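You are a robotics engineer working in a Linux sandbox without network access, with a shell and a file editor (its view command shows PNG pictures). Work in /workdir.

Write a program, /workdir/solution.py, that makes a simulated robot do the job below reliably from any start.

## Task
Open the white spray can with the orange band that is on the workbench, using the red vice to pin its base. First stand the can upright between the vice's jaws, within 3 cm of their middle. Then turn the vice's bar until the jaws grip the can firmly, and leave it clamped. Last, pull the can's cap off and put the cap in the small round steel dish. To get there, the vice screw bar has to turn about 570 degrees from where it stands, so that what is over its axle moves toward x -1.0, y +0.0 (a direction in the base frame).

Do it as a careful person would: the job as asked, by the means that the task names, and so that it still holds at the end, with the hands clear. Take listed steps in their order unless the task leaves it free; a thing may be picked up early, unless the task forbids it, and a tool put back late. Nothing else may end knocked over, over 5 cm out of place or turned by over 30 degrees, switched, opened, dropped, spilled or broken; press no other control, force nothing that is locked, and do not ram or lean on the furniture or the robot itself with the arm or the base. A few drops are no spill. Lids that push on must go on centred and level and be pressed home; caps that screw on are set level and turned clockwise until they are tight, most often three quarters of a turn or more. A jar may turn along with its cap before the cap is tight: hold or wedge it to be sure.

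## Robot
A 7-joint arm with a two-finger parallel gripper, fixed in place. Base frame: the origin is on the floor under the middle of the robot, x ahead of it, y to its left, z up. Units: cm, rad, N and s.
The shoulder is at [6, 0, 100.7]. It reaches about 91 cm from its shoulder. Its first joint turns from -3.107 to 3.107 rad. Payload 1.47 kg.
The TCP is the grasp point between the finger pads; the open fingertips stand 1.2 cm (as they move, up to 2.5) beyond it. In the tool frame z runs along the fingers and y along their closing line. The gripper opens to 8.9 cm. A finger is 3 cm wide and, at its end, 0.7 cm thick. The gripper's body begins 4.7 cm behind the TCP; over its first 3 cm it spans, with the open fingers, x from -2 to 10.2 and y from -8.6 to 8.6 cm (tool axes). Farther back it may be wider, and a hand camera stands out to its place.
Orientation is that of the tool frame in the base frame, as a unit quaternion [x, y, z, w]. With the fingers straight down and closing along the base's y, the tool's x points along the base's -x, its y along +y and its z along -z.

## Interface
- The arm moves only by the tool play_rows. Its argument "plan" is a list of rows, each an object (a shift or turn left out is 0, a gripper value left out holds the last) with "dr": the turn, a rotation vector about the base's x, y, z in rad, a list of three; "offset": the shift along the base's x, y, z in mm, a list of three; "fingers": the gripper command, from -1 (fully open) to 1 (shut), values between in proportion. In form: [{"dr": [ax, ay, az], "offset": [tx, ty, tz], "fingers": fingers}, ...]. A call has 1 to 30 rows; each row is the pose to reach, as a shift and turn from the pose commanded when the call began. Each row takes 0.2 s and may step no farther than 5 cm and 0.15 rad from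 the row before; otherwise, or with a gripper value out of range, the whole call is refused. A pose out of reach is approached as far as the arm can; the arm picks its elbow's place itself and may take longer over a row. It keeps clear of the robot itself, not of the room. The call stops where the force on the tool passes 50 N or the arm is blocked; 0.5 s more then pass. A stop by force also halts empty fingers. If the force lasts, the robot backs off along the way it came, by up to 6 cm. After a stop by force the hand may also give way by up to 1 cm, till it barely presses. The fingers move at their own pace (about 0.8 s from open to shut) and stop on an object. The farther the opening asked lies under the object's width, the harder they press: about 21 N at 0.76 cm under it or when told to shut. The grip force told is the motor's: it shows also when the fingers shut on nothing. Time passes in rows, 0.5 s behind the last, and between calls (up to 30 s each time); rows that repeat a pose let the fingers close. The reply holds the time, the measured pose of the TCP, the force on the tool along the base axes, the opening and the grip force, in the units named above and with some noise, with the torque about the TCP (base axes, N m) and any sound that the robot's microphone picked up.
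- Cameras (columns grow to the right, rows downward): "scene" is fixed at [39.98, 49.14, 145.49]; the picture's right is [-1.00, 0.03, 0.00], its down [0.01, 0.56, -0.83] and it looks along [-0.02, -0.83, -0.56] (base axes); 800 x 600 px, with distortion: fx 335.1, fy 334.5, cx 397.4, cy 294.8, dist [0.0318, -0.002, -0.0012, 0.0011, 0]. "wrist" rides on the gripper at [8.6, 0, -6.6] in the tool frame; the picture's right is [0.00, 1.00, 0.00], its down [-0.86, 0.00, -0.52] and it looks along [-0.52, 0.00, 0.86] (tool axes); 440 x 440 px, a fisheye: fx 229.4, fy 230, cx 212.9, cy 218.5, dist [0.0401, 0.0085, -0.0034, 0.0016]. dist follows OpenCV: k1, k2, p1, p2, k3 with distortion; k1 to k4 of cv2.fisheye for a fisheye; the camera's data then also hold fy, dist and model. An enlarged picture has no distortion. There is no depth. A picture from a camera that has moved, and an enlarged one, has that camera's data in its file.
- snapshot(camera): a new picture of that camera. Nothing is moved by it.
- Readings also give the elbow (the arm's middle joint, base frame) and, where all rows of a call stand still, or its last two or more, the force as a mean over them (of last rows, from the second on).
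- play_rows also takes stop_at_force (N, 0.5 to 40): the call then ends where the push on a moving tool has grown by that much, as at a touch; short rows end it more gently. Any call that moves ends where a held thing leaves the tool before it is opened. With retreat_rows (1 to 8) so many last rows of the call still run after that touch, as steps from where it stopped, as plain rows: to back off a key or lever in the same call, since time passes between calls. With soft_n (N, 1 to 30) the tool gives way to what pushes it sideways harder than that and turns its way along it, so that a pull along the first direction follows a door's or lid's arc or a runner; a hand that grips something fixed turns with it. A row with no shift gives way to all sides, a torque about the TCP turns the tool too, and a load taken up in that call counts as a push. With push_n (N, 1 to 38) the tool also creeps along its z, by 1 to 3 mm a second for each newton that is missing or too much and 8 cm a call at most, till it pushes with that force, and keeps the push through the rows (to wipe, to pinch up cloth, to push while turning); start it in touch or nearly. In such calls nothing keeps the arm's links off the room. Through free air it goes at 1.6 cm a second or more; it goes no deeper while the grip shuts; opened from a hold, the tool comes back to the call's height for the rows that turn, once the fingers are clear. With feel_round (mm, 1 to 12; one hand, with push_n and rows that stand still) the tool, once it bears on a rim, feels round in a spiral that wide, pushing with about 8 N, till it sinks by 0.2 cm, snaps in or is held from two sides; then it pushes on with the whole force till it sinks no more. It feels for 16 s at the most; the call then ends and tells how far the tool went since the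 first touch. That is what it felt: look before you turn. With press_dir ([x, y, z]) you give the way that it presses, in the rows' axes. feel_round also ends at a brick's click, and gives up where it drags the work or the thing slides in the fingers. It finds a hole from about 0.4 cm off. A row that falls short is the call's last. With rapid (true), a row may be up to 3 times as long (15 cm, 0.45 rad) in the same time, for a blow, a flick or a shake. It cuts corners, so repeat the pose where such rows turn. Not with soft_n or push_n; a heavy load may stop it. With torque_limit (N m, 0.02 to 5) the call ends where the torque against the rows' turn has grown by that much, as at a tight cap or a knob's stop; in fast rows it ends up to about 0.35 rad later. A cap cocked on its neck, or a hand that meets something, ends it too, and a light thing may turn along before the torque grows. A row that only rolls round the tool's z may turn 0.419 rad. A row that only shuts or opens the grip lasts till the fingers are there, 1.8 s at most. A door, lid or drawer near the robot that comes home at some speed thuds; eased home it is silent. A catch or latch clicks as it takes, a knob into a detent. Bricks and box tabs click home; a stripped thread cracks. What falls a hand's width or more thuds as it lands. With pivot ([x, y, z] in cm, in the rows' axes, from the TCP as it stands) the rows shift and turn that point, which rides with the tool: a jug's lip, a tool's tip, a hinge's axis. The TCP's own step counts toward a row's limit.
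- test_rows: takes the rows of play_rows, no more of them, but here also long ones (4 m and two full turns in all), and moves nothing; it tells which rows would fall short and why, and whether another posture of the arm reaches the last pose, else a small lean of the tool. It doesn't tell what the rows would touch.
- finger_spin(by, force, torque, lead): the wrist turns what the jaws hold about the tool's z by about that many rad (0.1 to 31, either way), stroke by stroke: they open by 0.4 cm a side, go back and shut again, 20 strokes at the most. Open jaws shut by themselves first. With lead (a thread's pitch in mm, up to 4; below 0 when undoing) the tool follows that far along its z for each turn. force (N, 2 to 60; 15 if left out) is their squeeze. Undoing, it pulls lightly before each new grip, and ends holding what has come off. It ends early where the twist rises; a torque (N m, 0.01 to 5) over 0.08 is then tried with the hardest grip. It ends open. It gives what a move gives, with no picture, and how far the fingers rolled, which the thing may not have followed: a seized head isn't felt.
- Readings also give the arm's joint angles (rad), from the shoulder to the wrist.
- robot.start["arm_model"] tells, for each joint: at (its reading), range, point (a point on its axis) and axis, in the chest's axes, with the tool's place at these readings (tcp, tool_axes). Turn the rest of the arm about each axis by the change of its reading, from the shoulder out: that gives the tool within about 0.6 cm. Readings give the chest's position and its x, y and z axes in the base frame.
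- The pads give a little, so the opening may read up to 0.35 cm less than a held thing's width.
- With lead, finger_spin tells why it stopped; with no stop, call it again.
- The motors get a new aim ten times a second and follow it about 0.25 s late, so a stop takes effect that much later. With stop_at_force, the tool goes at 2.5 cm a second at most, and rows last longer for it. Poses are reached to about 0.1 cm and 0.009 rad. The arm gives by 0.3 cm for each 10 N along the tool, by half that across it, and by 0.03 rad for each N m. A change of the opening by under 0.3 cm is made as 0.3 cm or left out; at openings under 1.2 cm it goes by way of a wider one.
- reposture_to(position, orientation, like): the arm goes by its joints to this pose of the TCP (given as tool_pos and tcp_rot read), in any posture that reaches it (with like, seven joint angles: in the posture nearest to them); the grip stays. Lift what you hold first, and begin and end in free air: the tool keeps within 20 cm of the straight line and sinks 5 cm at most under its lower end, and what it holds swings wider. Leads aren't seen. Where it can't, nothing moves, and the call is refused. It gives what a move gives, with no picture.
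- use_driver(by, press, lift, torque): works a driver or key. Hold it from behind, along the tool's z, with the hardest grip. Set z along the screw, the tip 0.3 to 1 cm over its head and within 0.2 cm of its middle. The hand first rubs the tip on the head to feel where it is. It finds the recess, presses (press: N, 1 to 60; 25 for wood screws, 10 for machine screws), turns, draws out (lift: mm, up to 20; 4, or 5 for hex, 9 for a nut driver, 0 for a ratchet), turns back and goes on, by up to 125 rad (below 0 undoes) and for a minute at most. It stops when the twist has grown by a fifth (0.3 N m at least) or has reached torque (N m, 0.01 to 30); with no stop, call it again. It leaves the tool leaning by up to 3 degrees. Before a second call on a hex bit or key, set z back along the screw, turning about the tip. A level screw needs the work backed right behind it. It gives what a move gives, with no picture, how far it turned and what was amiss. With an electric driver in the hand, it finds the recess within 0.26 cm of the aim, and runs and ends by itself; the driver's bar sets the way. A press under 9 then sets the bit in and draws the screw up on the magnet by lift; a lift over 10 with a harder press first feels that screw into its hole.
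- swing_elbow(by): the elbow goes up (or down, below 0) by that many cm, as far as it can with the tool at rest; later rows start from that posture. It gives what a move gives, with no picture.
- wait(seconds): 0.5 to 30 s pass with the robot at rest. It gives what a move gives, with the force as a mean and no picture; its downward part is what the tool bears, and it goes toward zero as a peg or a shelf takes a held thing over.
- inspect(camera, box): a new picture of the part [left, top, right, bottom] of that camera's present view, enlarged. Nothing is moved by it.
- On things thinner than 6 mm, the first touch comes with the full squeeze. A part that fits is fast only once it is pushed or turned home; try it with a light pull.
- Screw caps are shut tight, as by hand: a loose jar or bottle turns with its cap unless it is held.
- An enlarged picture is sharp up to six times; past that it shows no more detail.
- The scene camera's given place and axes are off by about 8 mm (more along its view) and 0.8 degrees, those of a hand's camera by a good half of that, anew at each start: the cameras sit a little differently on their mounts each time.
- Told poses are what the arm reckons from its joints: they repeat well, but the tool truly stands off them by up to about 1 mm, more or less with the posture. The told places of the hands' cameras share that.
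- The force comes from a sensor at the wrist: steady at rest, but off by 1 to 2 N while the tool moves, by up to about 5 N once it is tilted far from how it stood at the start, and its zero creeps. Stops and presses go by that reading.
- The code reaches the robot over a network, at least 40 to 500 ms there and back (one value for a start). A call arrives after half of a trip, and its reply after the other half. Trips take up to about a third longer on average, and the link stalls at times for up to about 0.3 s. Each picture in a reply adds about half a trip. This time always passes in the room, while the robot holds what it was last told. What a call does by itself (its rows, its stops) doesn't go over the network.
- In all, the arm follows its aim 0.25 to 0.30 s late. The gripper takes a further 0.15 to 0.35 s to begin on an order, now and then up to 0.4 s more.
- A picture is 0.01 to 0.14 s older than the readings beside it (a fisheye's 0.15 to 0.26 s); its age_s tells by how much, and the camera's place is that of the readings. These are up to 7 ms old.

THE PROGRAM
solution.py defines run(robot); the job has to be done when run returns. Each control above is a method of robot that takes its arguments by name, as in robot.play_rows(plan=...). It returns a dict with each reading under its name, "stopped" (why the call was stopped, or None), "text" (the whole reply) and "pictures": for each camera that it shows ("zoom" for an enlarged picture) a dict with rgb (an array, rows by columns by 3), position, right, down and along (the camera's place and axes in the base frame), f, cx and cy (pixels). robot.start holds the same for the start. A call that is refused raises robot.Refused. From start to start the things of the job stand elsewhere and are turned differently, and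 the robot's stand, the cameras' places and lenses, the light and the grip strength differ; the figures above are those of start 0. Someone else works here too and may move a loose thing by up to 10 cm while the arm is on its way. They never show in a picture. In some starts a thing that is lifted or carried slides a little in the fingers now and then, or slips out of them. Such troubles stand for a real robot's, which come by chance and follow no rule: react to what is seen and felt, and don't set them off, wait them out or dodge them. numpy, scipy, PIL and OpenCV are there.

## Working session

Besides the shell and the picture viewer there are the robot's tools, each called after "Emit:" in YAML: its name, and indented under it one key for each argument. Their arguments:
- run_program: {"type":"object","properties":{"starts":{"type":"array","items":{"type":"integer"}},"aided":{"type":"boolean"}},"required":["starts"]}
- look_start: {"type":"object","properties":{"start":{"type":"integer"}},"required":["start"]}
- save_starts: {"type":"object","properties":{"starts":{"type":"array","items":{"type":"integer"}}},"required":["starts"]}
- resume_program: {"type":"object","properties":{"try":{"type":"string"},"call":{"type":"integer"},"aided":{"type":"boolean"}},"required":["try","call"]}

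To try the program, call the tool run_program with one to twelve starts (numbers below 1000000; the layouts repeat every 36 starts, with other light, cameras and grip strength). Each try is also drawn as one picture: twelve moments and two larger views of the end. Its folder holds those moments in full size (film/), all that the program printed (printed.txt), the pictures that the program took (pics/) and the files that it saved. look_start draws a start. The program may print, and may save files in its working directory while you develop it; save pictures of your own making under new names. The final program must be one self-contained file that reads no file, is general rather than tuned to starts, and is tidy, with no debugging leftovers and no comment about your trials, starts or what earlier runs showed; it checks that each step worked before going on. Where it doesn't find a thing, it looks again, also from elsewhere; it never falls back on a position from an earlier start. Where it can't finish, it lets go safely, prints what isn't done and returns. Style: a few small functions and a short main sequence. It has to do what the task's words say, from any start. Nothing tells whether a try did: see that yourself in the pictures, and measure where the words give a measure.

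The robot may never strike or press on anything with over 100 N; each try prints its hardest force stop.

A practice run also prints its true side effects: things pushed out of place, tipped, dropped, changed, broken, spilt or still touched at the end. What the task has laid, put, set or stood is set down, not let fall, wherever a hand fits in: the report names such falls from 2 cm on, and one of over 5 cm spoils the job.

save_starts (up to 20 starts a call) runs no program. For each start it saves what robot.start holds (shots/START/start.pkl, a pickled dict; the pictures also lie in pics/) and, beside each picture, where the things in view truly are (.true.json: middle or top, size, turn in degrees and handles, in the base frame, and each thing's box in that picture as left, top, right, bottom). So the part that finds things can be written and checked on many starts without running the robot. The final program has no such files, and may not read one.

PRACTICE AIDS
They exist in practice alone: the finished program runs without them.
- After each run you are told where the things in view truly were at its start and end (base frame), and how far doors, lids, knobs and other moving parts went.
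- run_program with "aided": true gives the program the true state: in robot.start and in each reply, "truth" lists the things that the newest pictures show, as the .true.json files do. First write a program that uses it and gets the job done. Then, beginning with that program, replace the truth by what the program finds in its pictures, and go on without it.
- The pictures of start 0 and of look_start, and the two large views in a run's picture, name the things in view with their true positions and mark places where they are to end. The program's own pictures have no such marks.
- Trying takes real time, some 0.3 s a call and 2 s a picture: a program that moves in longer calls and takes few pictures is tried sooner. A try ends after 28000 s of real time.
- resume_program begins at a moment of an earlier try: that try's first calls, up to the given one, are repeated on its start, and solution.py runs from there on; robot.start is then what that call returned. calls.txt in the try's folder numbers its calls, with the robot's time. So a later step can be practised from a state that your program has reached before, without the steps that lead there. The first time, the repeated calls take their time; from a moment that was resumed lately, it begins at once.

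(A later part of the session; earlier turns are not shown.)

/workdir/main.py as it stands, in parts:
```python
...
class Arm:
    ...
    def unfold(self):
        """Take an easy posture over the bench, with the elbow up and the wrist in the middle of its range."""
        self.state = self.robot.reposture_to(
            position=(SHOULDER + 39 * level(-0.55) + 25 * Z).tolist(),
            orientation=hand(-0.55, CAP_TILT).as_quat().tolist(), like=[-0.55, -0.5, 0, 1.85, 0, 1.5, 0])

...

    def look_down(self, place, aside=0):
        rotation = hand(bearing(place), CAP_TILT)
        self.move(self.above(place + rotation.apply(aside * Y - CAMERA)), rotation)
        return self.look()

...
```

```bash
cd /workdir; grep -n "right_can\|fetch_can\|let_go" runs/014_start120/log.txt | grep -v "look_down\|survey" | cut -c1-260 | head -70
```

```text
35:SPOT find<right_can<stand_can Lying-grey pics [18, 19] around [ 79.52 -43.5   91.29] 6 0 -> [ 79.5  -43.52  91.29] 0.81 [ 0.98 -0.17  0.  ] cpu 2.7
37:MOVE move<fetch_can<right_can<stand_can t 259.6 p [57.25, -34.71, 119.42] F [-0.2, 0.3, 0.4] T [-0.03, -0.02, 0.02] w 8.88 0.1 J [-3.047, -0.66, 1.77, 0.965, 0.798, 1.642, -0.747] None
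38:MOVE move<fetch_can<right_can<stand_can t 261.1 p [61.34, -37.44, 111.14] F [0.1, 0.3, 0.4] T [-0.05, 0.02, 0.01] w 8.88 0.1 J [-3.065, -0.892, 1.646, 1.028, 1.061, 1.571, -0.826] None
39:MOVE release<let_go t 265.1 p [61.19, -37.18, 112.16] F [-0.2, 0.2, 0.2] T [-0.02, -0.02, 0.01] w 8.88 0.0 J [-3.061, -0.915, 1.576, 1.012, 1.115, 1.609, -0.831] None
40:MOVE move<release<let_go t 268.3 p [58.0, -34.69, 118.38] F [0.0, 0.1, 0.4] T [-0.02, 0.01, 0.01] w 8.88 0.0 J [-3.054, -0.717, 1.655, 1.012, 1.028, 1.688, -0.827] None
41:MOVE release<let_go t 272.1 p [57.95, -34.7, 118.61] F [-0.3, 0.2, 0.3] T [-0.04, -0.04, 0.0] w 8.88 0.1 J [-3.06, -0.747, 1.602, 0.998, 1.084, 1.719, -0.834] None
42:MOVE move<release<let_go t 274.3 p [57.77, -34.44, 119.01] F [-0.1, 0.5, 0.5] T [-0.07, 0.01, -0.01] w 8.88 0.1 J [-3.056, -0.735, 1.602, 1.002, 1.082, 1.726, -0.841] None
73:SPOT find<right_can<stand_can Lying-grey pics [36, 37] around [ 79.5  -43.5   91.29] 6 0 -> [ 79.49 -43.51  91.29] 0.81 [ 0.98 -0.17  0.  ] cpu 3.5
75:MOVE move<fetch_can<right_can<stand_can t 442.4 p [57.19, -34.76, 119.35] F [0.1, 0.2, -0.1] T [-0.04, 0.01, 0.01] w 8.88 0.0 J [-0.346, 0.384, -0.38, 1.0, 0.162, 1.482, -0.489] None
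76:MOVE move<fetch_can<right_can<stand_can t 445.0 p [66.7, -41.21, 99.87] F [0.1, 0.4, -0.2] T [-0.08, 0.02, -0.01] w 8.88 0.1 J [-0.429, 0.77, -0.316, 0.962, 0.25, 1.141, -0.524] None
77:MOVE move<grasp<fetch_can<right_can t 448.9 p [66.75, -41.09, 92.0] F [0.5, 0.5, 0.1] T [-0.07, 0.08, -0.02] w 8.88 0.1 J [-0.408, 0.784, -0.3, 1.166, 0.264, 0.927, -0.546] None
78:MOVE move<grasp<fetch_can<right_can t 454.9 p [66.7, -41.21, 97.89] F [0.2, 0.4, -2.2] T [-0.05, 0.08, -0.01] w 6.55 27.7 J [-0.426, 0.764, -0.305, 1.026, 0.244, 1.082, -0.527] None
79:MOVE move<fetch_can<right_can<stand_can t 457.7 p [57.68, -34.5, 99.48] F [0.3, 0.3, -0.1] T [-0.05, 0.04, -0.01] w 0.0 17.7 J [-0.234, 0.302, -0.405, 1.7, 0.161, 0.869, -0.517] stopped in row 8: the held thing left the tool; the commanded pose is now the m
80:MOVE release<let_go t 464.7 p [57.72, -34.55, 107.37] F [0.3, 0.3, 0.0] T [-0.06, 0.03, 0.0] w 8.88 0.0 J [-0.244, 0.279, -0.41, 1.503, 0.136, 1.086, -0.496] None
81:MOVE move<release<let_go t 467.5 p [57.55, -34.35, 119.26] F [0.1, 0.4, 0.1] T [-0.06, 0.01, -0.01] w 8.88 0.1 J [-0.384, 0.358, -0.387, 1.054, 0.318, 1.454, -0.567] None
110:SPOT find<right_can<stand_can Lying-grey pics [53, 54] around [ 74.3  -39.75  91.29] 6 0 -> [ 74.32 -39.96  91.29] 0.74 [ 0.98 -0.17  0.  ] cpu 3.1
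112:MOVE move<fetch_can<right_can<stand_can t 597.6 p [57.34, -34.86, 119.28] F [0.8, 0.4, -0.9] T [-0.08, 0.06, -0.02] w 8.88 0.1 J [-0.126, 0.461, -0.778, 0.974, 0.377, 1.524, -0.588] None
113:MOVE move<fetch_can<right_can<stand_can t 600.0 p [61.46, -37.59, 99.92] F [0.5, -0.3, -0.4] T [0.03, 0.05, 0.01] w 8.88 0.1 J [-0.049, 0.565, -0.749, 1.421, 0.463, 1.018, -0.674] None
114:MOVE move<grasp<fetch_can<right_can t 604.0 p [61.52, -37.6, 91.97] F [0.5, 0.3, -0.1] T [-0.05, 0.06, -0.02] w 8.88 0.2 J [-0.038, 0.637, -0.721, 1.552, 0.552, 0.84, -0.74] None
115:MOVE move<grasp<fetch_can<right_can t 610.1 p [61.58, -37.63, 97.93] F [0.4, 0.4, -2.4] T [-0.07, 0.09, -0.02] w 6.55 27.7 J [-0.04, 0.585, -0.749, 1.452, 0.487, 0.976, -0.689] None
116:MOVE move<fetch_can<right_can<stand_can t 613.1 p [49.47, -28.3, 100.99] F [0.6, 0.1, -2.6] T [-0.01, 0.13, -0.02] w 6.55 27.4 J [0.33, -0.112, -0.876, 2.089, -0.133, 0.833, -0.305] None
117:MOVE move<touch_down<fetch_can<right_can t 621.5 p [49.49, -28.33, 92.01] F [0.3, 0.6, -0.4] T [-0.04, -0.03, 0.02] w 6.55 27.6 J [0.305, 0.059, -0.885, 2.241, 0.073, 0.565, -0.454] stopped in row 3: the force on the tool changed by as much as was asked; t
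118:MOVE release<fetch_can<right_can<stand_can t 626.4 p [49.47, -28.28, 99.97] F [0.6, 0.5, -0.3] T [-0.08, 0.06, -0.03] w 7.76 0.1 J [0.3, -0.096, -0.853, 2.112, -0.115, 0.796, -0.318] None
119:MOVE move<release<fetch_can<right_can t 630.0 p [49.48, -28.32, 119.25] F [0.7, 0.3, -0.5] T [-0.04, 0.06, -0.02] w 8.88 0.0 J [0.29, -0.099, -0.871, 1.571, 0.066, 1.321, -0.44] None
124:SPOT find<right_can<stand_can Lying-grey pics [57, 58] around [ 62.1  -31.33  91.29] 6 0 -> [ 62.15 -31.4   91.29] 0.78 [ 0.98 -0.17  0.  ] cpu 4.7
126:MOVE move<right_can<stand_can t 682.7 p [56.97, -30.53, 100.97] F [1.2, -0.1, -1.1] T [0.02, 0.22, 0.01] w 8.88 0.2 J [-0.307, 0.89, -0.545, 0.635, 0.279, 1.951, -0.476] None
127:MOVE move<grasp<right_can<stand_can t 687.2 p [56.84, -30.41, 91.98] F [1.1, -0.1, -0.4] T [0.02, 0.18, 0.02] w 8.88 0.1 J [-0.192, 0.805, -0.55, 1.075, 0.253, 1.62, -0.49] None
128:MOVE move<grasp<right_can<stand_can t 693.3 p [57.02, -30.47, 97.95] F [1.5, 0.0, -2.7] T [-0.01, 0.16, 0.01] w 6.55 27.6 J [-0.257, 0.831, -0.534, 0.84, 0.251, 1.815, -0.482] None
129:MOVE move<right_can<stand_can t 697.3 p [39.57, -44.16, 107.0] F [1.4, -0.1, -2.7] T [0.01, 0.13, 0.01] w 6.55 27.3 J [-0.463, 0.625, -0.677, 0.972, 0.147, 1.85, -0.869] None
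130:MOVE roll<right_can<stand_can t 699.7 p [39.53, -44.17, 106.95] F [1.1, -0.1, -2.5] T [-0.05, 0.14, 0.01] w 6.55 27.9 J [-0.398, 0.661, -0.815, 0.969, 0.223, 1.862, -0.047] None
131:MOVE move<right_can<stand_can t 703.5 p [39.61, -44.12, 107.02] F [0.5, 1.2, -1.9] T [-0.03, 0.01, -0.16] w 6.55 27.8 J [0.098, -0.34, -1.025, 2.253, -2.707, 0.229, 2.452] None
132:MOVE move<touch_down<right_can<stand_can t 709.4 p [39.59, -44.23, 100.19] F [0.2, 1.4, 0.6] T [-0.08, 0.08, -0.16] w 6.55 27.7 J [0.449, -0.461, -1.372, 2.368, -2.82, 0.454, 2.426] stopped in row 26: the force on the tool changed by as much as was asked; 
133:MOVE release<right_can<stand_can t 713.3 p [39.59, -44.21, 108.23] F [0.7, 1.0, -0.3] T [-0.09, -0.01, -0.19] w 7.76 0.0 J [0.175, -0.426, -1.093, 2.26, -2.567, 0.257, 2.236] None
134:MOVE move<release<right_can<stand_can t 718.0 p [39.56, -44.16, 119.31] F [0.7, 0.2, -0.4] T [-0.05, 0.07, -0.03] w 8.88 0.1 J [0.918, -0.407, -1.473, 1.449, -0.518, 1.386, 0.321] None
135:MOVE release<let_go t 723.3 p [39.5, -44.2, 127.27] F [0.7, 0.2, -0.2] T [-0.04, 0.08, -0.03] w 8.88 0.0 J [1.335, -0.435, -1.723, 1.007, -0.585, 1.677, 0.279] None
136:MOVE move<release<let_go t 725.7 p [39.57, -44.17, 119.33] F [1.2, 0.1, 0.0] T [-0.01, 0.14, -0.05] w 8.88 0.0 J [0.918, -0.391, -1.485, 1.449, -0.504, 1.381, 0.312] None
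```

View /workdir/runs/014_start120/film.png

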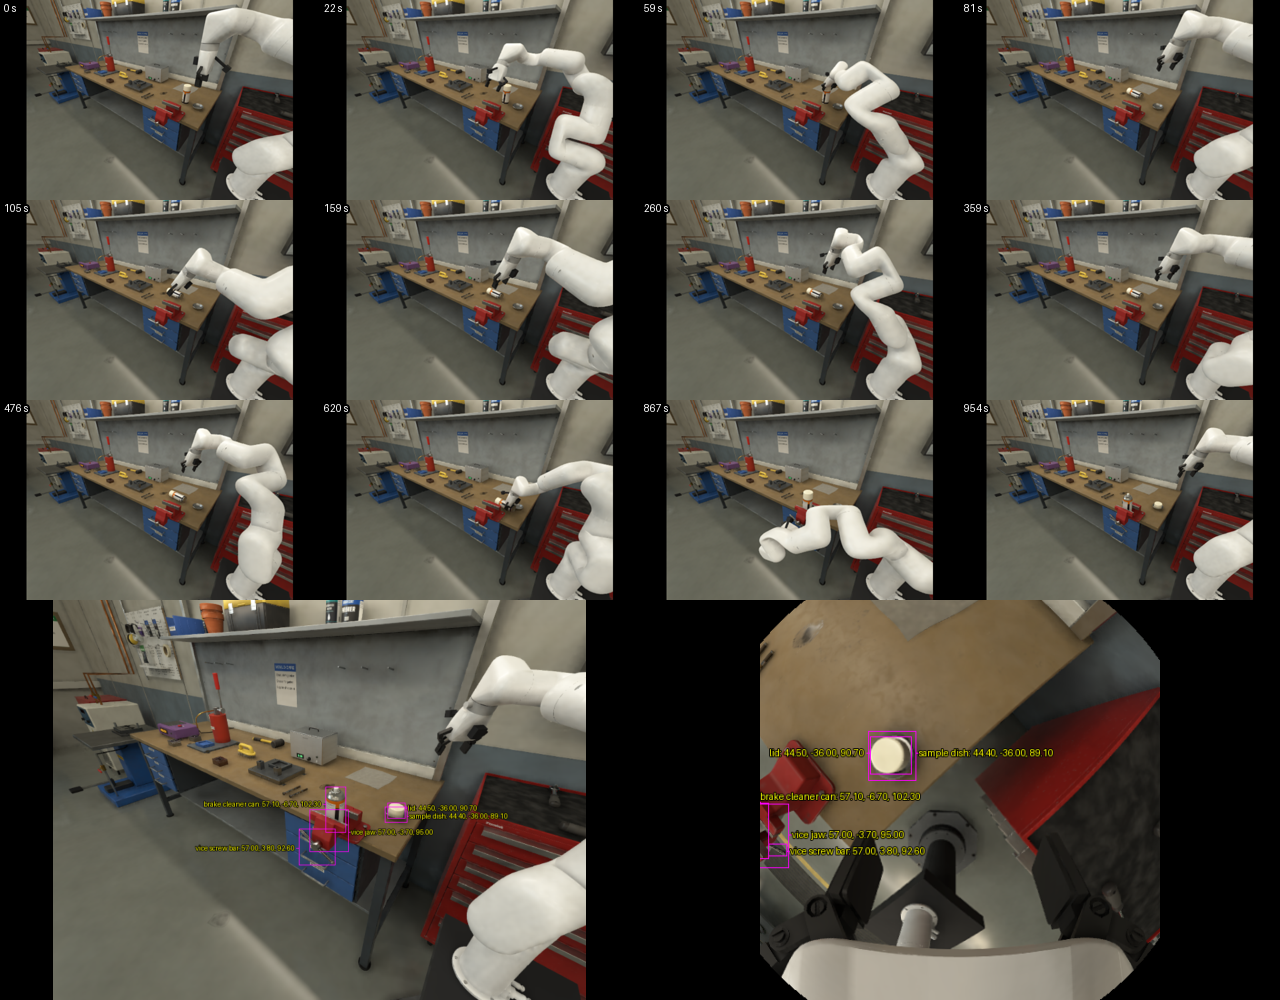

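```bash
cd /workdir && head -36 runs/014_start120/log.txt | sed -E 's/ F \[.*J / J /' | cut -c1-220; echo; grep -n "right_can\|fetch_can" runs/013_start116/log.txt | sed -E 's/ T \[[^]]*\]//' | cut -c1-240
```

```text
MOVE move<look_down<survey<find_vice t 80.2 p [42.47, -24.97, 125.7] J [-0.581, -0.267, -0.014, 1.588, -0.007, 1.471, 0.009] None
SPOT survey<find_vice Casting-red pics [0] around [ 47.3  -28.25  92.7 ] 35 8 -> [57.51 -7.05 94.27] 0.93 cpu 4.2
MOVE move<look_at<find_vice t 88.8 p [56.84, -3.27, 113.3] J [-0.454, 0.077, 0.672, 1.587, -0.59, 1.522, 1.655] None
MOVE move<look_at<find_vice t 93.8 p [62.1, -6.94, 113.18] J [-0.518, 0.543, 0.726, 0.915, -0.358, 1.84, 0.044] None
MOVE move<look_at<find_vice t 98.9 p [56.81, -10.83, 113.32] J [-1.251, 0.386, 1.056, 1.36, 0.206, 1.613, -1.618] None
MOVE move<look_at<find_vice t 103.8 p [53.63, -7.08, 113.29] J [-1.48, -0.766, 0.885, 2.082, 0.949, 1.208, -0.798] None
MOVE move<find_vice t 106.9 p [53.66, -7.12, 119.32] J [-1.527, -0.716, 0.843, 1.899, 0.881, 1.335, -0.735] None
MOVE move<look_down<survey<find t 109.4 p [42.41, -24.92, 119.3] J [-1.845, -0.635, 0.792, 1.829, 0.602, 1.452, -0.461] None
SPOT survey<find<stand_can Upright-white pics [5] around [ 47.25 -28.16 108.69] 35 3.1 ->  cpu 1.7
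MOVE move<look_down<survey<find t 114.9 p [57.15, -35.03, 119.31] J [-2.985, -0.539, 1.894, 1.094, 0.628, 1.485, -0.293] None
SPOT survey<find<stand_can Upright-white pics [6] around [ 62.01 -38.28 108.69] 35 3.1 ->  cpu 1.7
MOVE move<look_down<survey<find t 121.4 p [29.19, -15.87, 119.3] J [-1.58, -1.014, 0.365, 2.14, 0.55, 1.677, -0.593] None
SPOT survey<find<stand_can Upright-white pics [7] around [ 34.05 -19.23 108.69] 35 3.1 ->  cpu 1.8
MOVE move<look_down<survey<find t 127.4 p [29.91, -37.21, 119.28] J [-1.937, -0.482, 0.66, 1.838, 0.394, 1.36, -0.302] None
SPOT survey<find<stand_can Upright-white pics [8] around [ 33.08 -42.14 108.69] 35 3.1 -> [ 40.67 -22.34 109.91] 0.58; [ 19.46 -20.69 105.8 ] 0.56 cpu 1.6
MOVE move<look_down<look_from_both_sides<find t 133.9 p [42.25, -9.1, 119.3] J [-1.538, -0.934, 0.665, 1.958, 0.66, 1.604, -0.286] None
MOVE move<look_down<look_from_both_sides<find t 138.0 p [29.34, -29.33, 119.34] J [-1.677, -0.625, 0.417, 1.976, 0.473, 1.48, -0.709] None
SPOT find<stand_can Upright-white pics [9, 10] around [ 40.67 -22.34 109.91] 6 3.1 ->  cpu 0.2
MOVE move<look_down<survey<find t 143.3 p [39.4, -52.06, 119.42] J [-1.553, 0.374, 0.792, 1.119, -0.318, 1.4, 0.154] None
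SPOT survey<find<stand_can Upright-white pics [11] around [ 42.58 -56.96 108.69] 35 3.1 ->  cpu 1.8
MOVE move<look_down<survey<find t 150.9 p [21.27, -23.82, 119.12] J [-1.686, -0.93, 0.288, 2.159, 0.386, 1.564, -0.41] None
SPOT survey<find<stand_can Upright-white pics [12] around [ 24.44 -28.76 108.69] 35 3.1 -> [ 15.6  -14.65 107.29] 0.71 cpu 2.0
MOVE move<look_down<survey<find t 157.8 p [49.73, -6.6, 119.37] J [-1.475, -0.67, 0.822, 1.808, 0.648, 1.494, -0.496] None
SPOT survey<find<stand_can Upright-white pics [13] around [ 55.5   -7.42 108.69] 35 3.1 -> [ 31.28  -3.65 106.88] 0.60 cpu 1.7
MOVE move<look_down<survey<find t 163.3 p [67.32, -9.26, 119.21] J [-2.513, -0.579, 1.817, 1.093, 0.691, 1.506, -0.318] None
SPOT survey<find<stand_can Upright-white pics [14] around [ 73.06 -10.08 108.69] 35 3.1 ->  cpu 1.7
MOVE move<look_down<survey<find t 170.2 p [33.83, -4.15, 119.31] J [-1.393, -1.103, 0.407, 2.115, 0.684, 1.812, -0.745] None
SPOT survey<find<stand_can Upright-white pics [15] around [ 39.63  -5.08 108.69] 35 3.1 ->  cpu 1.9
MOVE move<look_down<survey<find t 176.8 p [42.4, -24.85, 119.23] J [-1.866, -0.648, 0.799, 1.827, 0.618, 1.464, -0.476] None
SPOT survey<find<right_can<stand_can Lying-grey pics [16] around [ 47.27 -28.1   91.29] 35 0 ->  cpu 48.2
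MOVE move<look_down<survey<find t 210.6 p [57.17, -35.03, 119.39] J [-3.002, -0.559, 1.887, 1.066, 0.649, 1.513, -0.291] None
SPOT survey<find<right_can<stand_can Lying-grey pics [17] around [ 62.09 -38.32  91.29] 35 0 -> [ 79.52 -43.5   91.29] 0.87 [ 0.98 -0.17  0.  ]; [ 62.31 -40.47  91.29] 0.63 [-0.98  0.17  0.  ] cpu 38.3
MOVE move<look_down<look_from_both_sides<find t 244.1 p [63.42, -23.37, 119.32] J [-2.74, -0.578, 1.836, 1.082, 0.625, 1.496, -0.138] None
MOVE move<look_down<look_from_both_sides<find t 248.1 p [54.09, -39.14, 119.35] J [-3.065, -0.654, 1.689, 1.065, 0.874, 1.595, -0.518] None
SPOT find<right_can<stand_can Lying-grey pics [18, 19] around [ 79.52 -43.5   91.29] 6 0 -> [ 79.5  -43.52  91.29] 0.81 [ 0.98 -0.17  0.  ] cpu 2.7
MOVE move<look_down<bare_spot<right_can t 255.1 p [42.05, -30.5, 119.26] J [-2.231, -0.696, 0.946, 1.724, 0.756, 1.527, -0.532] None

36:SPOT survey<find<right_can<stand_can Lying-grey pics [20] around [ 47.23 -28.11  91.29] 35 0 -> [ 52.36 -54.57  91.29] 0.76 [ 0.09 -1.    0.  ] cpu 30.3
39:SPOT find<right_can<stand_can Lying-grey pics [21, 22] around [ 52.36 -54.57  91.29] 6 0 -> [ 53.33 -54.48  91.29] 0.69 [ 0.17 -0.98  0.  ] cpu 1.7
40:MOVE move<look_down<bare_spot<right_can t 222.8 p [42.08, -30.34, 119.3] F [0.1, -0.1, -0.2] w 8.87 0.1 J [-0.391, -0.262, -0.248, 1.772, -0.096, 1.276, 0.068] None
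41:MOVE move<fetch_can<right_can<stand_can t 225.8 p [50.92, -41.77, 119.28] F [0.1, 0.2, -0.5] w 8.87 0.1 J [-0.51, 0.344, -0.344, 1.056, 0.131, 1.457, 0.585] None
42:MOVE move<fetch_can<right_can<stand_can t 227.9 p [51.03, -41.71, 99.95] F [0.4, 0.0, -0.3] w 8.87 0.1 J [-0.447, 0.26, -0.333, 1.735, 0.112, 0.859, 0.578] None
43:MOVE move<grasp<fetch_can<right_can t 231.8 p [50.89, -41.74, 91.96] F [0.1, -0.1, 0.0] w 8.87 0.1 J [-0.459, 0.339, -0.316, 1.866, 0.161, 0.654, 0.539] None
44:MOVE move<grasp<fetch_can<right_can t 237.4 p [50.99, -41.66, 97.92] F [0.1, -0.1, -2.5] w 6.57 28.1 J [-0.445, 0.274, -0.335, 1.777, 0.122, 0.805, 0.569] None
45:MOVE move<fetch_can<right_can<stand_can t 240.3 p [38.74, -33.01, 100.93] F [-0.1, -0.1, -2.4] w 6.57 28.0 J [-0.433, -0.269, -0.335, 2.279, -0.113, 0.815, 0.689] None
46:MOVE move<touch_down<fetch_can<right_can t 248.1 p [38.82, -33.01, 92.08] F [-0.1, 0.3, -1.3] w 6.57 27.6 J [-0.429, -0.145, -0.361, 2.438, -0.08, 0.536, 0.663] stopped in row 30: the force on the tool changed by as much as was asked; th
47:MOVE release<fetch_can<right_can<stand_can t 251.6 p [38.76, -33.07, 100.05] F [-0.1, -0.1, -0.4] w 7.81 0.1 J [-0.438, -0.262, -0.333, 2.3, -0.113, 0.784, 0.689] None
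48:MOVE move<release<fetch_can<right_can t 254.8 p [38.76, -32.99, 119.29] F [0.3, 0.1, -0.3] w 8.87 0.0 J [-0.443, -0.215, -0.194, 1.707, -0.284, 1.398, 0.792] None
50:SPOT survey<find<right_can<stand_can Lying-grey pics [24] around [ 47.29 -28.27  91.29] 35 0 -> [ 41.33 -45.77  91.29] 0.96 [ 0.17 -0.98  0.  ]; [ 38.33 -28.33  91.29] 0.72 [-0.17  0.98  0.  ]; [ 43.29 -45.22  91.29] 0.56 [ 0.34 -0.94  0
53:SPOT find<right_can<stand_can Lying-grey pics [25, 26] around [ 41.33 -45.77  91.29] 6 0 -> [ 41.37 -45.75  91.29] 0.74 [ 0.17 -0.98  0.  ] cpu 3.6
54:MOVE move<look_down<bare_spot<right_can t 300.3 p [42.07, -30.39, 119.31] F [0.3, 0.0, -0.6] w 8.87 0.1 J [-0.363, -0.265, -0.274, 1.773, -0.098, 1.274, 0.072] None
55:MOVE move<right_can<stand_can t 303.7 p [40.42, -40.59, 101.01] F [0.1, -0.1, -0.1] w 8.87 0.0 J [-0.614, 0.473, -0.445, 1.3, 0.305, 1.695, 0.354] None
56:MOVE move<grasp<right_can<stand_can t 308.8 p [40.48, -40.58, 92.02] F [0.1, 0.2, -0.5] w 8.87 0.0 J [-0.592, 0.503, -0.433, 1.515, 0.321, 1.456, 0.312] None
57:MOVE move<grasp<right_can<stand_can t 314.4 p [40.45, -40.5, 98.01] F [-0.2, 0.0, -2.2] w 6.51 28.0 J [-0.604, 0.473, -0.438, 1.386, 0.304, 1.613, 0.342] None
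58:MOVE move<right_can<stand_can t 317.4 p [51.62, -31.1, 106.98] F [-0.1, 0.1, -2.9] w 6.51 27.5 J [-0.48, 0.545, -0.358, 1.011, 0.363, 1.861, 0.649] None
59:MOVE roll<right_can<stand_can t 320.0 p [51.54, -31.01, 106.94] F [-0.2, 0.2, -2.4] w 6.51 27.2 J [-0.539, 0.527, -0.255, 1.026, 0.319, 1.843, 0.019] None
60:MOVE move<right_can<stand_can t 323.2 p [51.57, -31.2, 106.93] F [0.6, -0.5, -2.9] w 6.51 27.1 J [-0.508, -0.075, -0.091, 2.59, 0.002, -0.639, -0.003] None
61:MOVE move<touch_down<right_can<stand_can t 328.9 p [51.63, -31.12, 100.23] F [0.8, -0.6, -1.2] w 6.51 27.6 J [-0.508, 0.141, -0.096, 2.615, -0.007, -0.887, 0.017] stopped in row 25: the force on the tool changed by as much as was asked; 
62:MOVE release<right_can<stand_can t 332.3 p [51.6, -31.09, 108.28] F [0.6, -0.7, -0.7] w 7.75 0.0 J [-0.496, -0.106, -0.094, 2.581, 0.023, -0.609, -0.024] None
63:MOVE move<release<right_can<stand_can t 335.8 p [51.59, -31.11, 119.34] F [0.3, -0.2, -0.3] w 8.83 0.1 J [-0.771, 0.026, 0.18, 1.477, -0.012, 1.292, 0.01] None
```

```bash
cd /workdir && cat > j.py <<'E'
import re,glob,sys,numpy as np
for f in sorted(glob.glob(sys.argv[1]+'/log.txt')):
    L=[l for l in open(f) if l.startswith('MOVE')]
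    J=np.array([eval(re.search(r'J (\[.*?\])',l).group(1)) for l in L])
    o=[]
    for key in ('find_vice','stand_can','survey<find ','clamp_can','move_cap'):
        m=np.array([key in l for l in L])
        if m.any(): o.append(f'{key[:9]} J1 {J[m,0].min():.1f}..{J[m,0].max():.1f} J3 {J[m,2].min():.1f}..{J[m,2].max():.1f}')
    print(f.split('/')[1][4:],' | '.join(o))
E
python3 j.py 'runs/01[134]_*'
```

```text
start108 find_vice J1 -1.1..-0.6 J3 0.0..0.8 | stand_can J1 -1.7..-1.1 J3 0.6..1.0 | clamp_can J1 -1.9..-0.4 J3 0.2..2.5 | move_cap J1 -0.5..-0.2 J3 -0.4..0.1
start109 find_vice J1 -0.9..-0.3 J3 0.0..1.0 | stand_can J1 -0.7..-0.3 J3 -0.0..0.2 | clamp_can J1 -1.9..-0.3 J3 0.2..2.6 | move_cap J1 -0.7..-0.3 J3 -0.2..0.3
start110 find_vice J1 -1.6..-0.5 J3 -0.0..1.2 | stand_can J1 -2.7..-1.6 J3 0.9..1.7 | clamp_can J1 -2.0..-0.3 J3 0.2..2.3 | move_cap J1 -1.0..-0.5 J3 -0.3..0.3
start111 find_vice J1 -1.0..-0.6 J3 0.0..0.7 | stand_can J1 -1.4..-1.0 J3 0.4..0.6 | clamp_can J1 -2.0..-0.4 J3 0.1..2.6 | move_cap J1 -0.7..-0.4 J3 -0.4..0.1
start112 find_vice J1 -0.8..-0.4 J3 0.0..0.9 | stand_can J1 -0.7..-0.4 J3 0.0..0.3 | clamp_can J1 -1.9..-0.3 J3 0.2..2.6 | move_cap J1 -0.3..-0.0 J3 -0.4..0.1
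start113 find_vice J1 -0.8..-0.3 J3 -0.0..0.9 | stand_can J1 -0.7..-0.3 J3 -0.0..0.2 | clamp_can J1 -1.9..-0.3 J3 0.2..2.6 | move_cap J1 -0.8..-0.3 J3 -0.5..0.2
start114 find_vice J1 -0.8..-0.3 J3 0.0..0.9 | stand_can J1 -0.7..-0.3 J3 -0.0..0.2 | clamp_can J1 -1.9..-0.3 J3 0.2..2.6 | move_cap J1 -0.7..-0.3 J3 -0.5..0.3
start115 find_vice J1 -1.2..-0.5 J3 -0.0..0.8 | stand_can J1 -1.7..-1.2 J3 0.7..1.0 | clamp_can J1 -1.9..-0.3 J3 0.1..2.4 | move_cap J1 -0.4..-0.2 J3 -0.4..0.1
start116 find_vice J1 -1.2..-0.5 J3 -0.0..0.8 | stand_can J1 -1.7..-1.3 J3 0.7..1.1
start117 find_vice J1 -1.0..-0.6 J3 0.0..0.7 | stand_can J1 -1.4..-1.0 J3 0.4..0.6 | clamp_can J1 -2.0..-0.4 J3 0.1..2.6 | move_cap J1 -0.7..-0.5 J3 -0.4..0.1
start118 find_vice J1 -1.7..-0.5 J3 0.0..1.2 | stand_can J1 -2.3..-1.6 J3 1.1..2.3 | clamp_can J1 -2.3..-0.4 J3 0.2..2.6 | move_cap J1 -0.9..-0.5 J3 -0.3..0.2
start120 find_vice J1 -1.7..-0.5 J3 -0.0..1.2 | stand_can J1 -2.7..-2.6 J3 1.5..1.7
start116 find_vice J1 -1.1..-0.5 J3 -0.0..0.7 | stand_can J1 -0.8..-0.4 J3 -0.4..0.3 | survey<fi J1 -1.7..-0.1 J3 -0.3..0.9 | clamp_can J1 -2.1..-0.3 J3 0.1..2.6 | move_cap J1 -0.9..-0.4 J3 -0.3..0.3
start120 find_vice J1 -1.5..-0.5 J3 -0.0..1.1 | stand_can J1 -3.1..1.1 J3 -1.5..1.8 | survey<fi J1 -3.0..0.6 J3 -1.1..1.9 | clamp_can J1 -0.3..1.0 J3 -0.7..0.2 | move_cap J1 -0.6..-0.3 J3 -0.2..0.2
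```

```bash
cd /workdir && python3 - <<'E'
s=open('main.py').read()
s=s.replace("""    def look_down(self, place, aside=0):
""","""    def look_down(self, place, aside=0):
        if abs(self.state['joint angles'][2]) > 0.5 and not self.holding:  # the elbow has wandered aside
            self.unfold()
""")
open('main.py','w').write(s)
E
cat main.py devwrap.py > solution.py; python3 -c "import solution"
```

```text
(no output)
```

Emit:
run_program:
  starts: [109,110,114,116,120,44]

```text
start 109: the program ran to its end; ended at 299 s after 147 calls; force stops 0; side effects: none; picture: runs/015_start109/film.png
truly, at the start (base frame, cm): brake cleaner can middle [47.0, -33.0, 96.1], turned 0.0 degrees; vice jaw middle [47.0, 2.2, 95.0], slid to 7.2 (shut 0.0, open 8.0); vice screw bar middle [47.0, 9.7, 92.6], turned to 4320.0 degrees (shut 0.0, open 200.0); sample dish middle [46.6, -22.1, 89.1], turned -173.0 degrees; lid middle [47.0, -33.0, 103.3], turned 0.0 degrees
truly, at the end (base frame, cm): brake cleaner can middle [47.2, -1.7, 102.3], turned 45.0 degrees; vice jaw middle [47.0, 1.3, 95.0], slid to 6.26 (shut 0.0, open 8.0); vice screw bar middle [47.0, 8.8, 92.6], turned to 3753.9 degrees (shut 0.0, open 200.0); sample dish middle [46.7, -22.1, 89.1], turned -173.0 degrees; lid middle [46.7, -22.1, 90.7], turned -15.0 degrees
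truly, parts that move: vice jaw slides from 0 (shut) to 80 (open) mm: 72 at the start, 62.6 to 72 on the way, 62.6 at the end; vice screw bar turns from 0 (shut) to 200 (open) degrees: 4320 at the start, 3753.9 to 4320 on the way, 3753.9 at the end; keys drawer slides from 0 (shut) to 408 (open) mm: 0 at the start, 0 to 0 on the way, 0 at the end; springs drawer slides from 0 (shut) to 408 (open) mm: 0 at the start, 0 to 0 on the way, 0 at the end; inserts drawer slides from 0 (shut) to 408 (open) mm: 0 at the start, 0 to 0 on the way, 0 at the end
Done: the can is clamped in the vice and its cap is in the dish.

start 110: the program ran to its end; ended at 542 s after 271 calls; force stops 0; side effects: lubricant can was dropped, not set down; lubricant can/cap was dropped, not set down; picture: runs/015_start110/film.png
truly, at the start (base frame, cm): brake cleaner can middle [57.0, -38.0, 96.1], turned 0.0 degrees; vice jaw middle [57.0, -2.8, 95.0], slid to 7.2 (shut 0.0, open 8.0); vice screw bar middle [57.0, 4.7, 92.6], turned to 4320.0 degrees (shut 0.0, open 200.0); sample dish middle [40.8, -54.2, 89.1], turned -127.0 degrees; lid middle [57.0, -38.0, 103.3], turned 0.0 degrees
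truly, at the end (base frame, cm): brake cleaner can middle [57.1, -6.7, 102.3], turned 81.0 degrees; vice jaw middle [57.0, -3.7, 95.0], slid to 6.26 (shut 0.0, open 8.0); vice screw bar middle [57.0, 3.8, 92.6], turned to 3753.7 degrees (shut 0.0, open 200.0); sample dish middle [40.8, -54.2, 89.1], turned -127.0 degrees; lid middle [40.9, -54.3, 90.7], turned 31.0 degrees; third left small parts cabinet drawer middle [-0.5, -81.0, 140.2], slid to 0.0 (shut 0.0, open 12.5)
truly, parts that move: vice jaw slides from 0 (shut) to 80 (open) mm: 72 at the start, 62.6 to 72 on the way, 62.6 at the end; vice screw bar turns from 0 (shut) to 200 (open) degrees: 4320 at the start, 3753.7 to 4320 on the way, 3753.7 at the end; keys drawer slides from 0 (shut) to 408 (open) mm: 0 at the start, 0 to 0 on the way, 0 at the end; springs drawer slides from 0 (shut) to 408 (open) mm: 0 at the start, 0 to 0 on the way, 0 at the end; inserts drawer slides from 0 (shut) to 408 (open) mm: 0 at the start, 0 to 0 on the way, 0 at the end; bottom left small parts cabinet drawer slides from 0 (shut) to 125 (open) mm: 0 at the start, 0 to 0 on the way, 0 at the end; third left small parts cabinet drawer slides from 0 (shut) to 125 (open) mm: 0 at the start, 0 to 0 on the way, 0 at the end
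stand_can: stopped in row 12: the held thing left the tool; the commanded pose is now the measured one
stand_can: the can had fallen over
move_cap: the held thing left the tool
Done: the can is clamped in the vice and its cap is in the dish.

start 114: the program ran to its end; ended at 276 s after 147 calls; force stops 0; side effects: none; picture: runs/015_start114/film.png
truly, at the start (base frame, cm): brake cleaner can middle [47.0, -33.0, 96.1], turned 0.0 degrees; vice jaw middle [47.0, 2.2, 95.0], slid to 7.2 (shut 0.0, open 8.0); vice screw bar middle [47.0, 9.7, 92.6], turned to 4320.0 degrees (shut 0.0, open 200.0); sample dish middle [33.9, -43.5, 89.1], turned -169.0 degrees; lid middle [47.0, -33.0, 103.3], turned 0.0 degrees
truly, at the end (base frame, cm): brake cleaner can middle [47.2, -1.7, 102.3], turned 45.0 degrees; vice jaw middle [47.0, 1.3, 95.0], slid to 6.26 (shut 0.0, open 8.0); vice screw bar middle [47.0, 8.8, 92.6], turned to 3753.7 degrees (shut 0.0, open 200.0); sample dish middle [34.0, -43.6, 89.1], turned -168.0 degrees; lid middle [34.1, -43.8, 90.7], turned -2.0 degrees
truly, parts that move: vice jaw slides from 0 (shut) to 80 (open) mm: 72 at the start, 62.6 to 72 on the way, 62.6 at the end; vice screw bar turns from 0 (shut) to 200 (open) degrees: 4320 at the start, 3753.7 to 4320 on the way, 3753.7 at the end; keys drawer slides from 0 (shut) to 408 (open) mm: 0 at the start, 0 to 0 on the way, 0 at the end; springs drawer slides from 0 (shut) to 408 (open) mm: 0 at the start, 0 to 0 on the way, 0 at the end
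Done: the can is clamped in the vice and its cap is in the dish.

start 116: the program ran to its end; ended at 2791 s after 572 calls; force stops 0; side effects: lubricant can tipped; lubricant can on the floor; lubricant can/cap on the floor; picture: runs/015_start116/film.png
truly, at the start (base frame, cm): brake cleaner can middle [52.0, -38.0, 96.1], turned 0.0 degrees; vice jaw middle [52.0, -2.8, 95.0], slid to 7.2 (shut 0.0, open 8.0); vice screw bar middle [52.0, 4.7, 92.6], turned to 4320.0 degrees (shut 0.0, open 200.0); sample dish middle [42.2, -50.3, 89.1], turned -170.0 degrees; lid middle [52.0, -38.0, 103.3], turned 0.0 degrees
truly, at the end (base frame, cm): vice jaw middle [52.0, -2.8, 95.0], slid to 7.2 (shut 0.0, open 8.0); vice screw bar middle [52.0, 4.7, 92.6], turned to 4320.0 degrees (shut 0.0, open 200.0); sample dish middle [42.1, -52.7, 89.1], turned -172.0 degrees
truly, parts that move: vice jaw slides from 0 (shut) to 80 (open) mm: 72 at the start, 72 to 72 on the way, 72 at the end; vice screw bar turns from 0 (shut) to 200 (open) degrees: 4320 at the start, 4320 to 4320 on the way, 4320 at the end; keys drawer slides from 0 (shut) to 408 (open) mm: 0 at the start, 0 to 0 on the way, 0 at the end; springs drawer slides from 0 (shut) to 408 (open) mm: 0 at the start, 0 to 0 on the way, 0 at the end
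stand_can: stopped in row 8: the held thing left the tool; the commanded pose is now the measured one
stand_can: the can is not to be seen
stand_can: the can is not to be seen
stand_can: the can is not to be seen
stand_can: the can is not to be seen
stand_can: the can is not to be seen
stand_can: the can is not to be seen
stand_can: the can is not to be seen
Not done: Stand the can between the jaws. Turn the bar until the jaws grip the can. Pull the cap off and put it in the dish.

start 120: the program ran to its end; ended at 281 s after 143 calls; force stops 0; side effects: none; picture: runs/015_start120/film.png
truly, at the start (base frame, cm): brake cleaner can middle [57.0, -38.0, 96.1], turned 0.0 degrees; vice jaw middle [57.0, -2.8, 95.0], slid to 7.2 (shut 0.0, open 8.0); vice screw bar middle [57.0, 4.7, 92.6], turned to 4320.0 degrees (shut 0.0, open 200.0); sample dish middle [44.4, -36.0, 89.1], turned 110.0 degrees; lid middle [57.0, -38.0, 103.3], turned 0.0 degrees
truly, at the end (base frame, cm): brake cleaner can middle [57.2, -6.7, 102.3], turned 45.0 degrees; vice jaw middle [57.0, -3.7, 95.0], slid to 6.26 (shut 0.0, open 8.0); vice screw bar middle [57.0, 3.8, 92.6], turned to 3754.1 degrees (shut 0.0, open 200.0); sample dish middle [44.4, -36.0, 89.1], turned 110.0 degrees; lid middle [44.4, -36.0, 90.7], turned 13.0 degrees
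truly, parts that move: vice jaw slides from 0 (shut) to 80 (open) mm: 72 at the start, 62.6 to 72 on the way, 62.6 at the end; vice screw bar turns from 0 (shut) to 200 (open) degrees: 4320 at the start, 3754.1 to 4320 on the way, 3754.1 at the end; keys drawer slides from 0 (shut) to 408 (open) mm: 0 at the start, 0 to 0 on the way, 0 at the end; springs drawer slides from 0 (shut) to 408 (open) mm: 0 at the start, 0 to 0 on the way, 0 at the end
Done: the can is clamped in the vice and its cap is in the dish.

start 44: the program ran to its end; ended at 247 s after 148 calls; force stops 0; side effects: none; picture: runs/015_start44/film.png
truly, at the start (base frame, cm): brake cleaner can middle [52.0, -38.0, 96.1], turned 0.0 degrees; vice jaw middle [52.0, -2.8, 95.0], slid to 7.2 (shut 0.0, open 8.0); vice screw bar middle [52.0, 4.7, 92.6], turned to 4320.0 degrees (shut 0.0, open 200.0); sample dish middle [42.2, -50.3, 89.1], turned -170.0 degrees
truly, at the end (base frame, cm): brake cleaner can middle [52.0, -6.7, 102.3], turned 45.0 degrees; vice jaw middle [52.0, -3.7, 95.0], slid to 6.26 (shut 0.0, open 8.0); vice screw bar middle [52.0, 3.8, 92.6], turned to 3753.8 degrees (shut 0.0, open 200.0); sample dish middle [42.2, -50.3, 89.1], turned -170.0 degrees; lid middle [42.3, -50.4, 90.7], turned -1.0 degrees
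truly, parts that move: vice jaw slides from 0 (shut) to 80 (open) mm: 72 at the start, 62.6 to 72 on the way, 62.6 at the end; vice screw bar turns from 0 (shut) to 200 (open) degrees: 4320 at the start, 3753.8 to 4320 on the way, 3753.8 at the end; keys drawer slides from 0 (shut) to 408 (open) mm: 0 at the start, 0 to 0 on the way, 0 at the end; springs drawer slides from 0 (shut) to 408 (open) mm: 0 at the start, 0 to 0 on the way, 0 at the end
Done: the can is clamped in the vice and its cap is in the dish.
```

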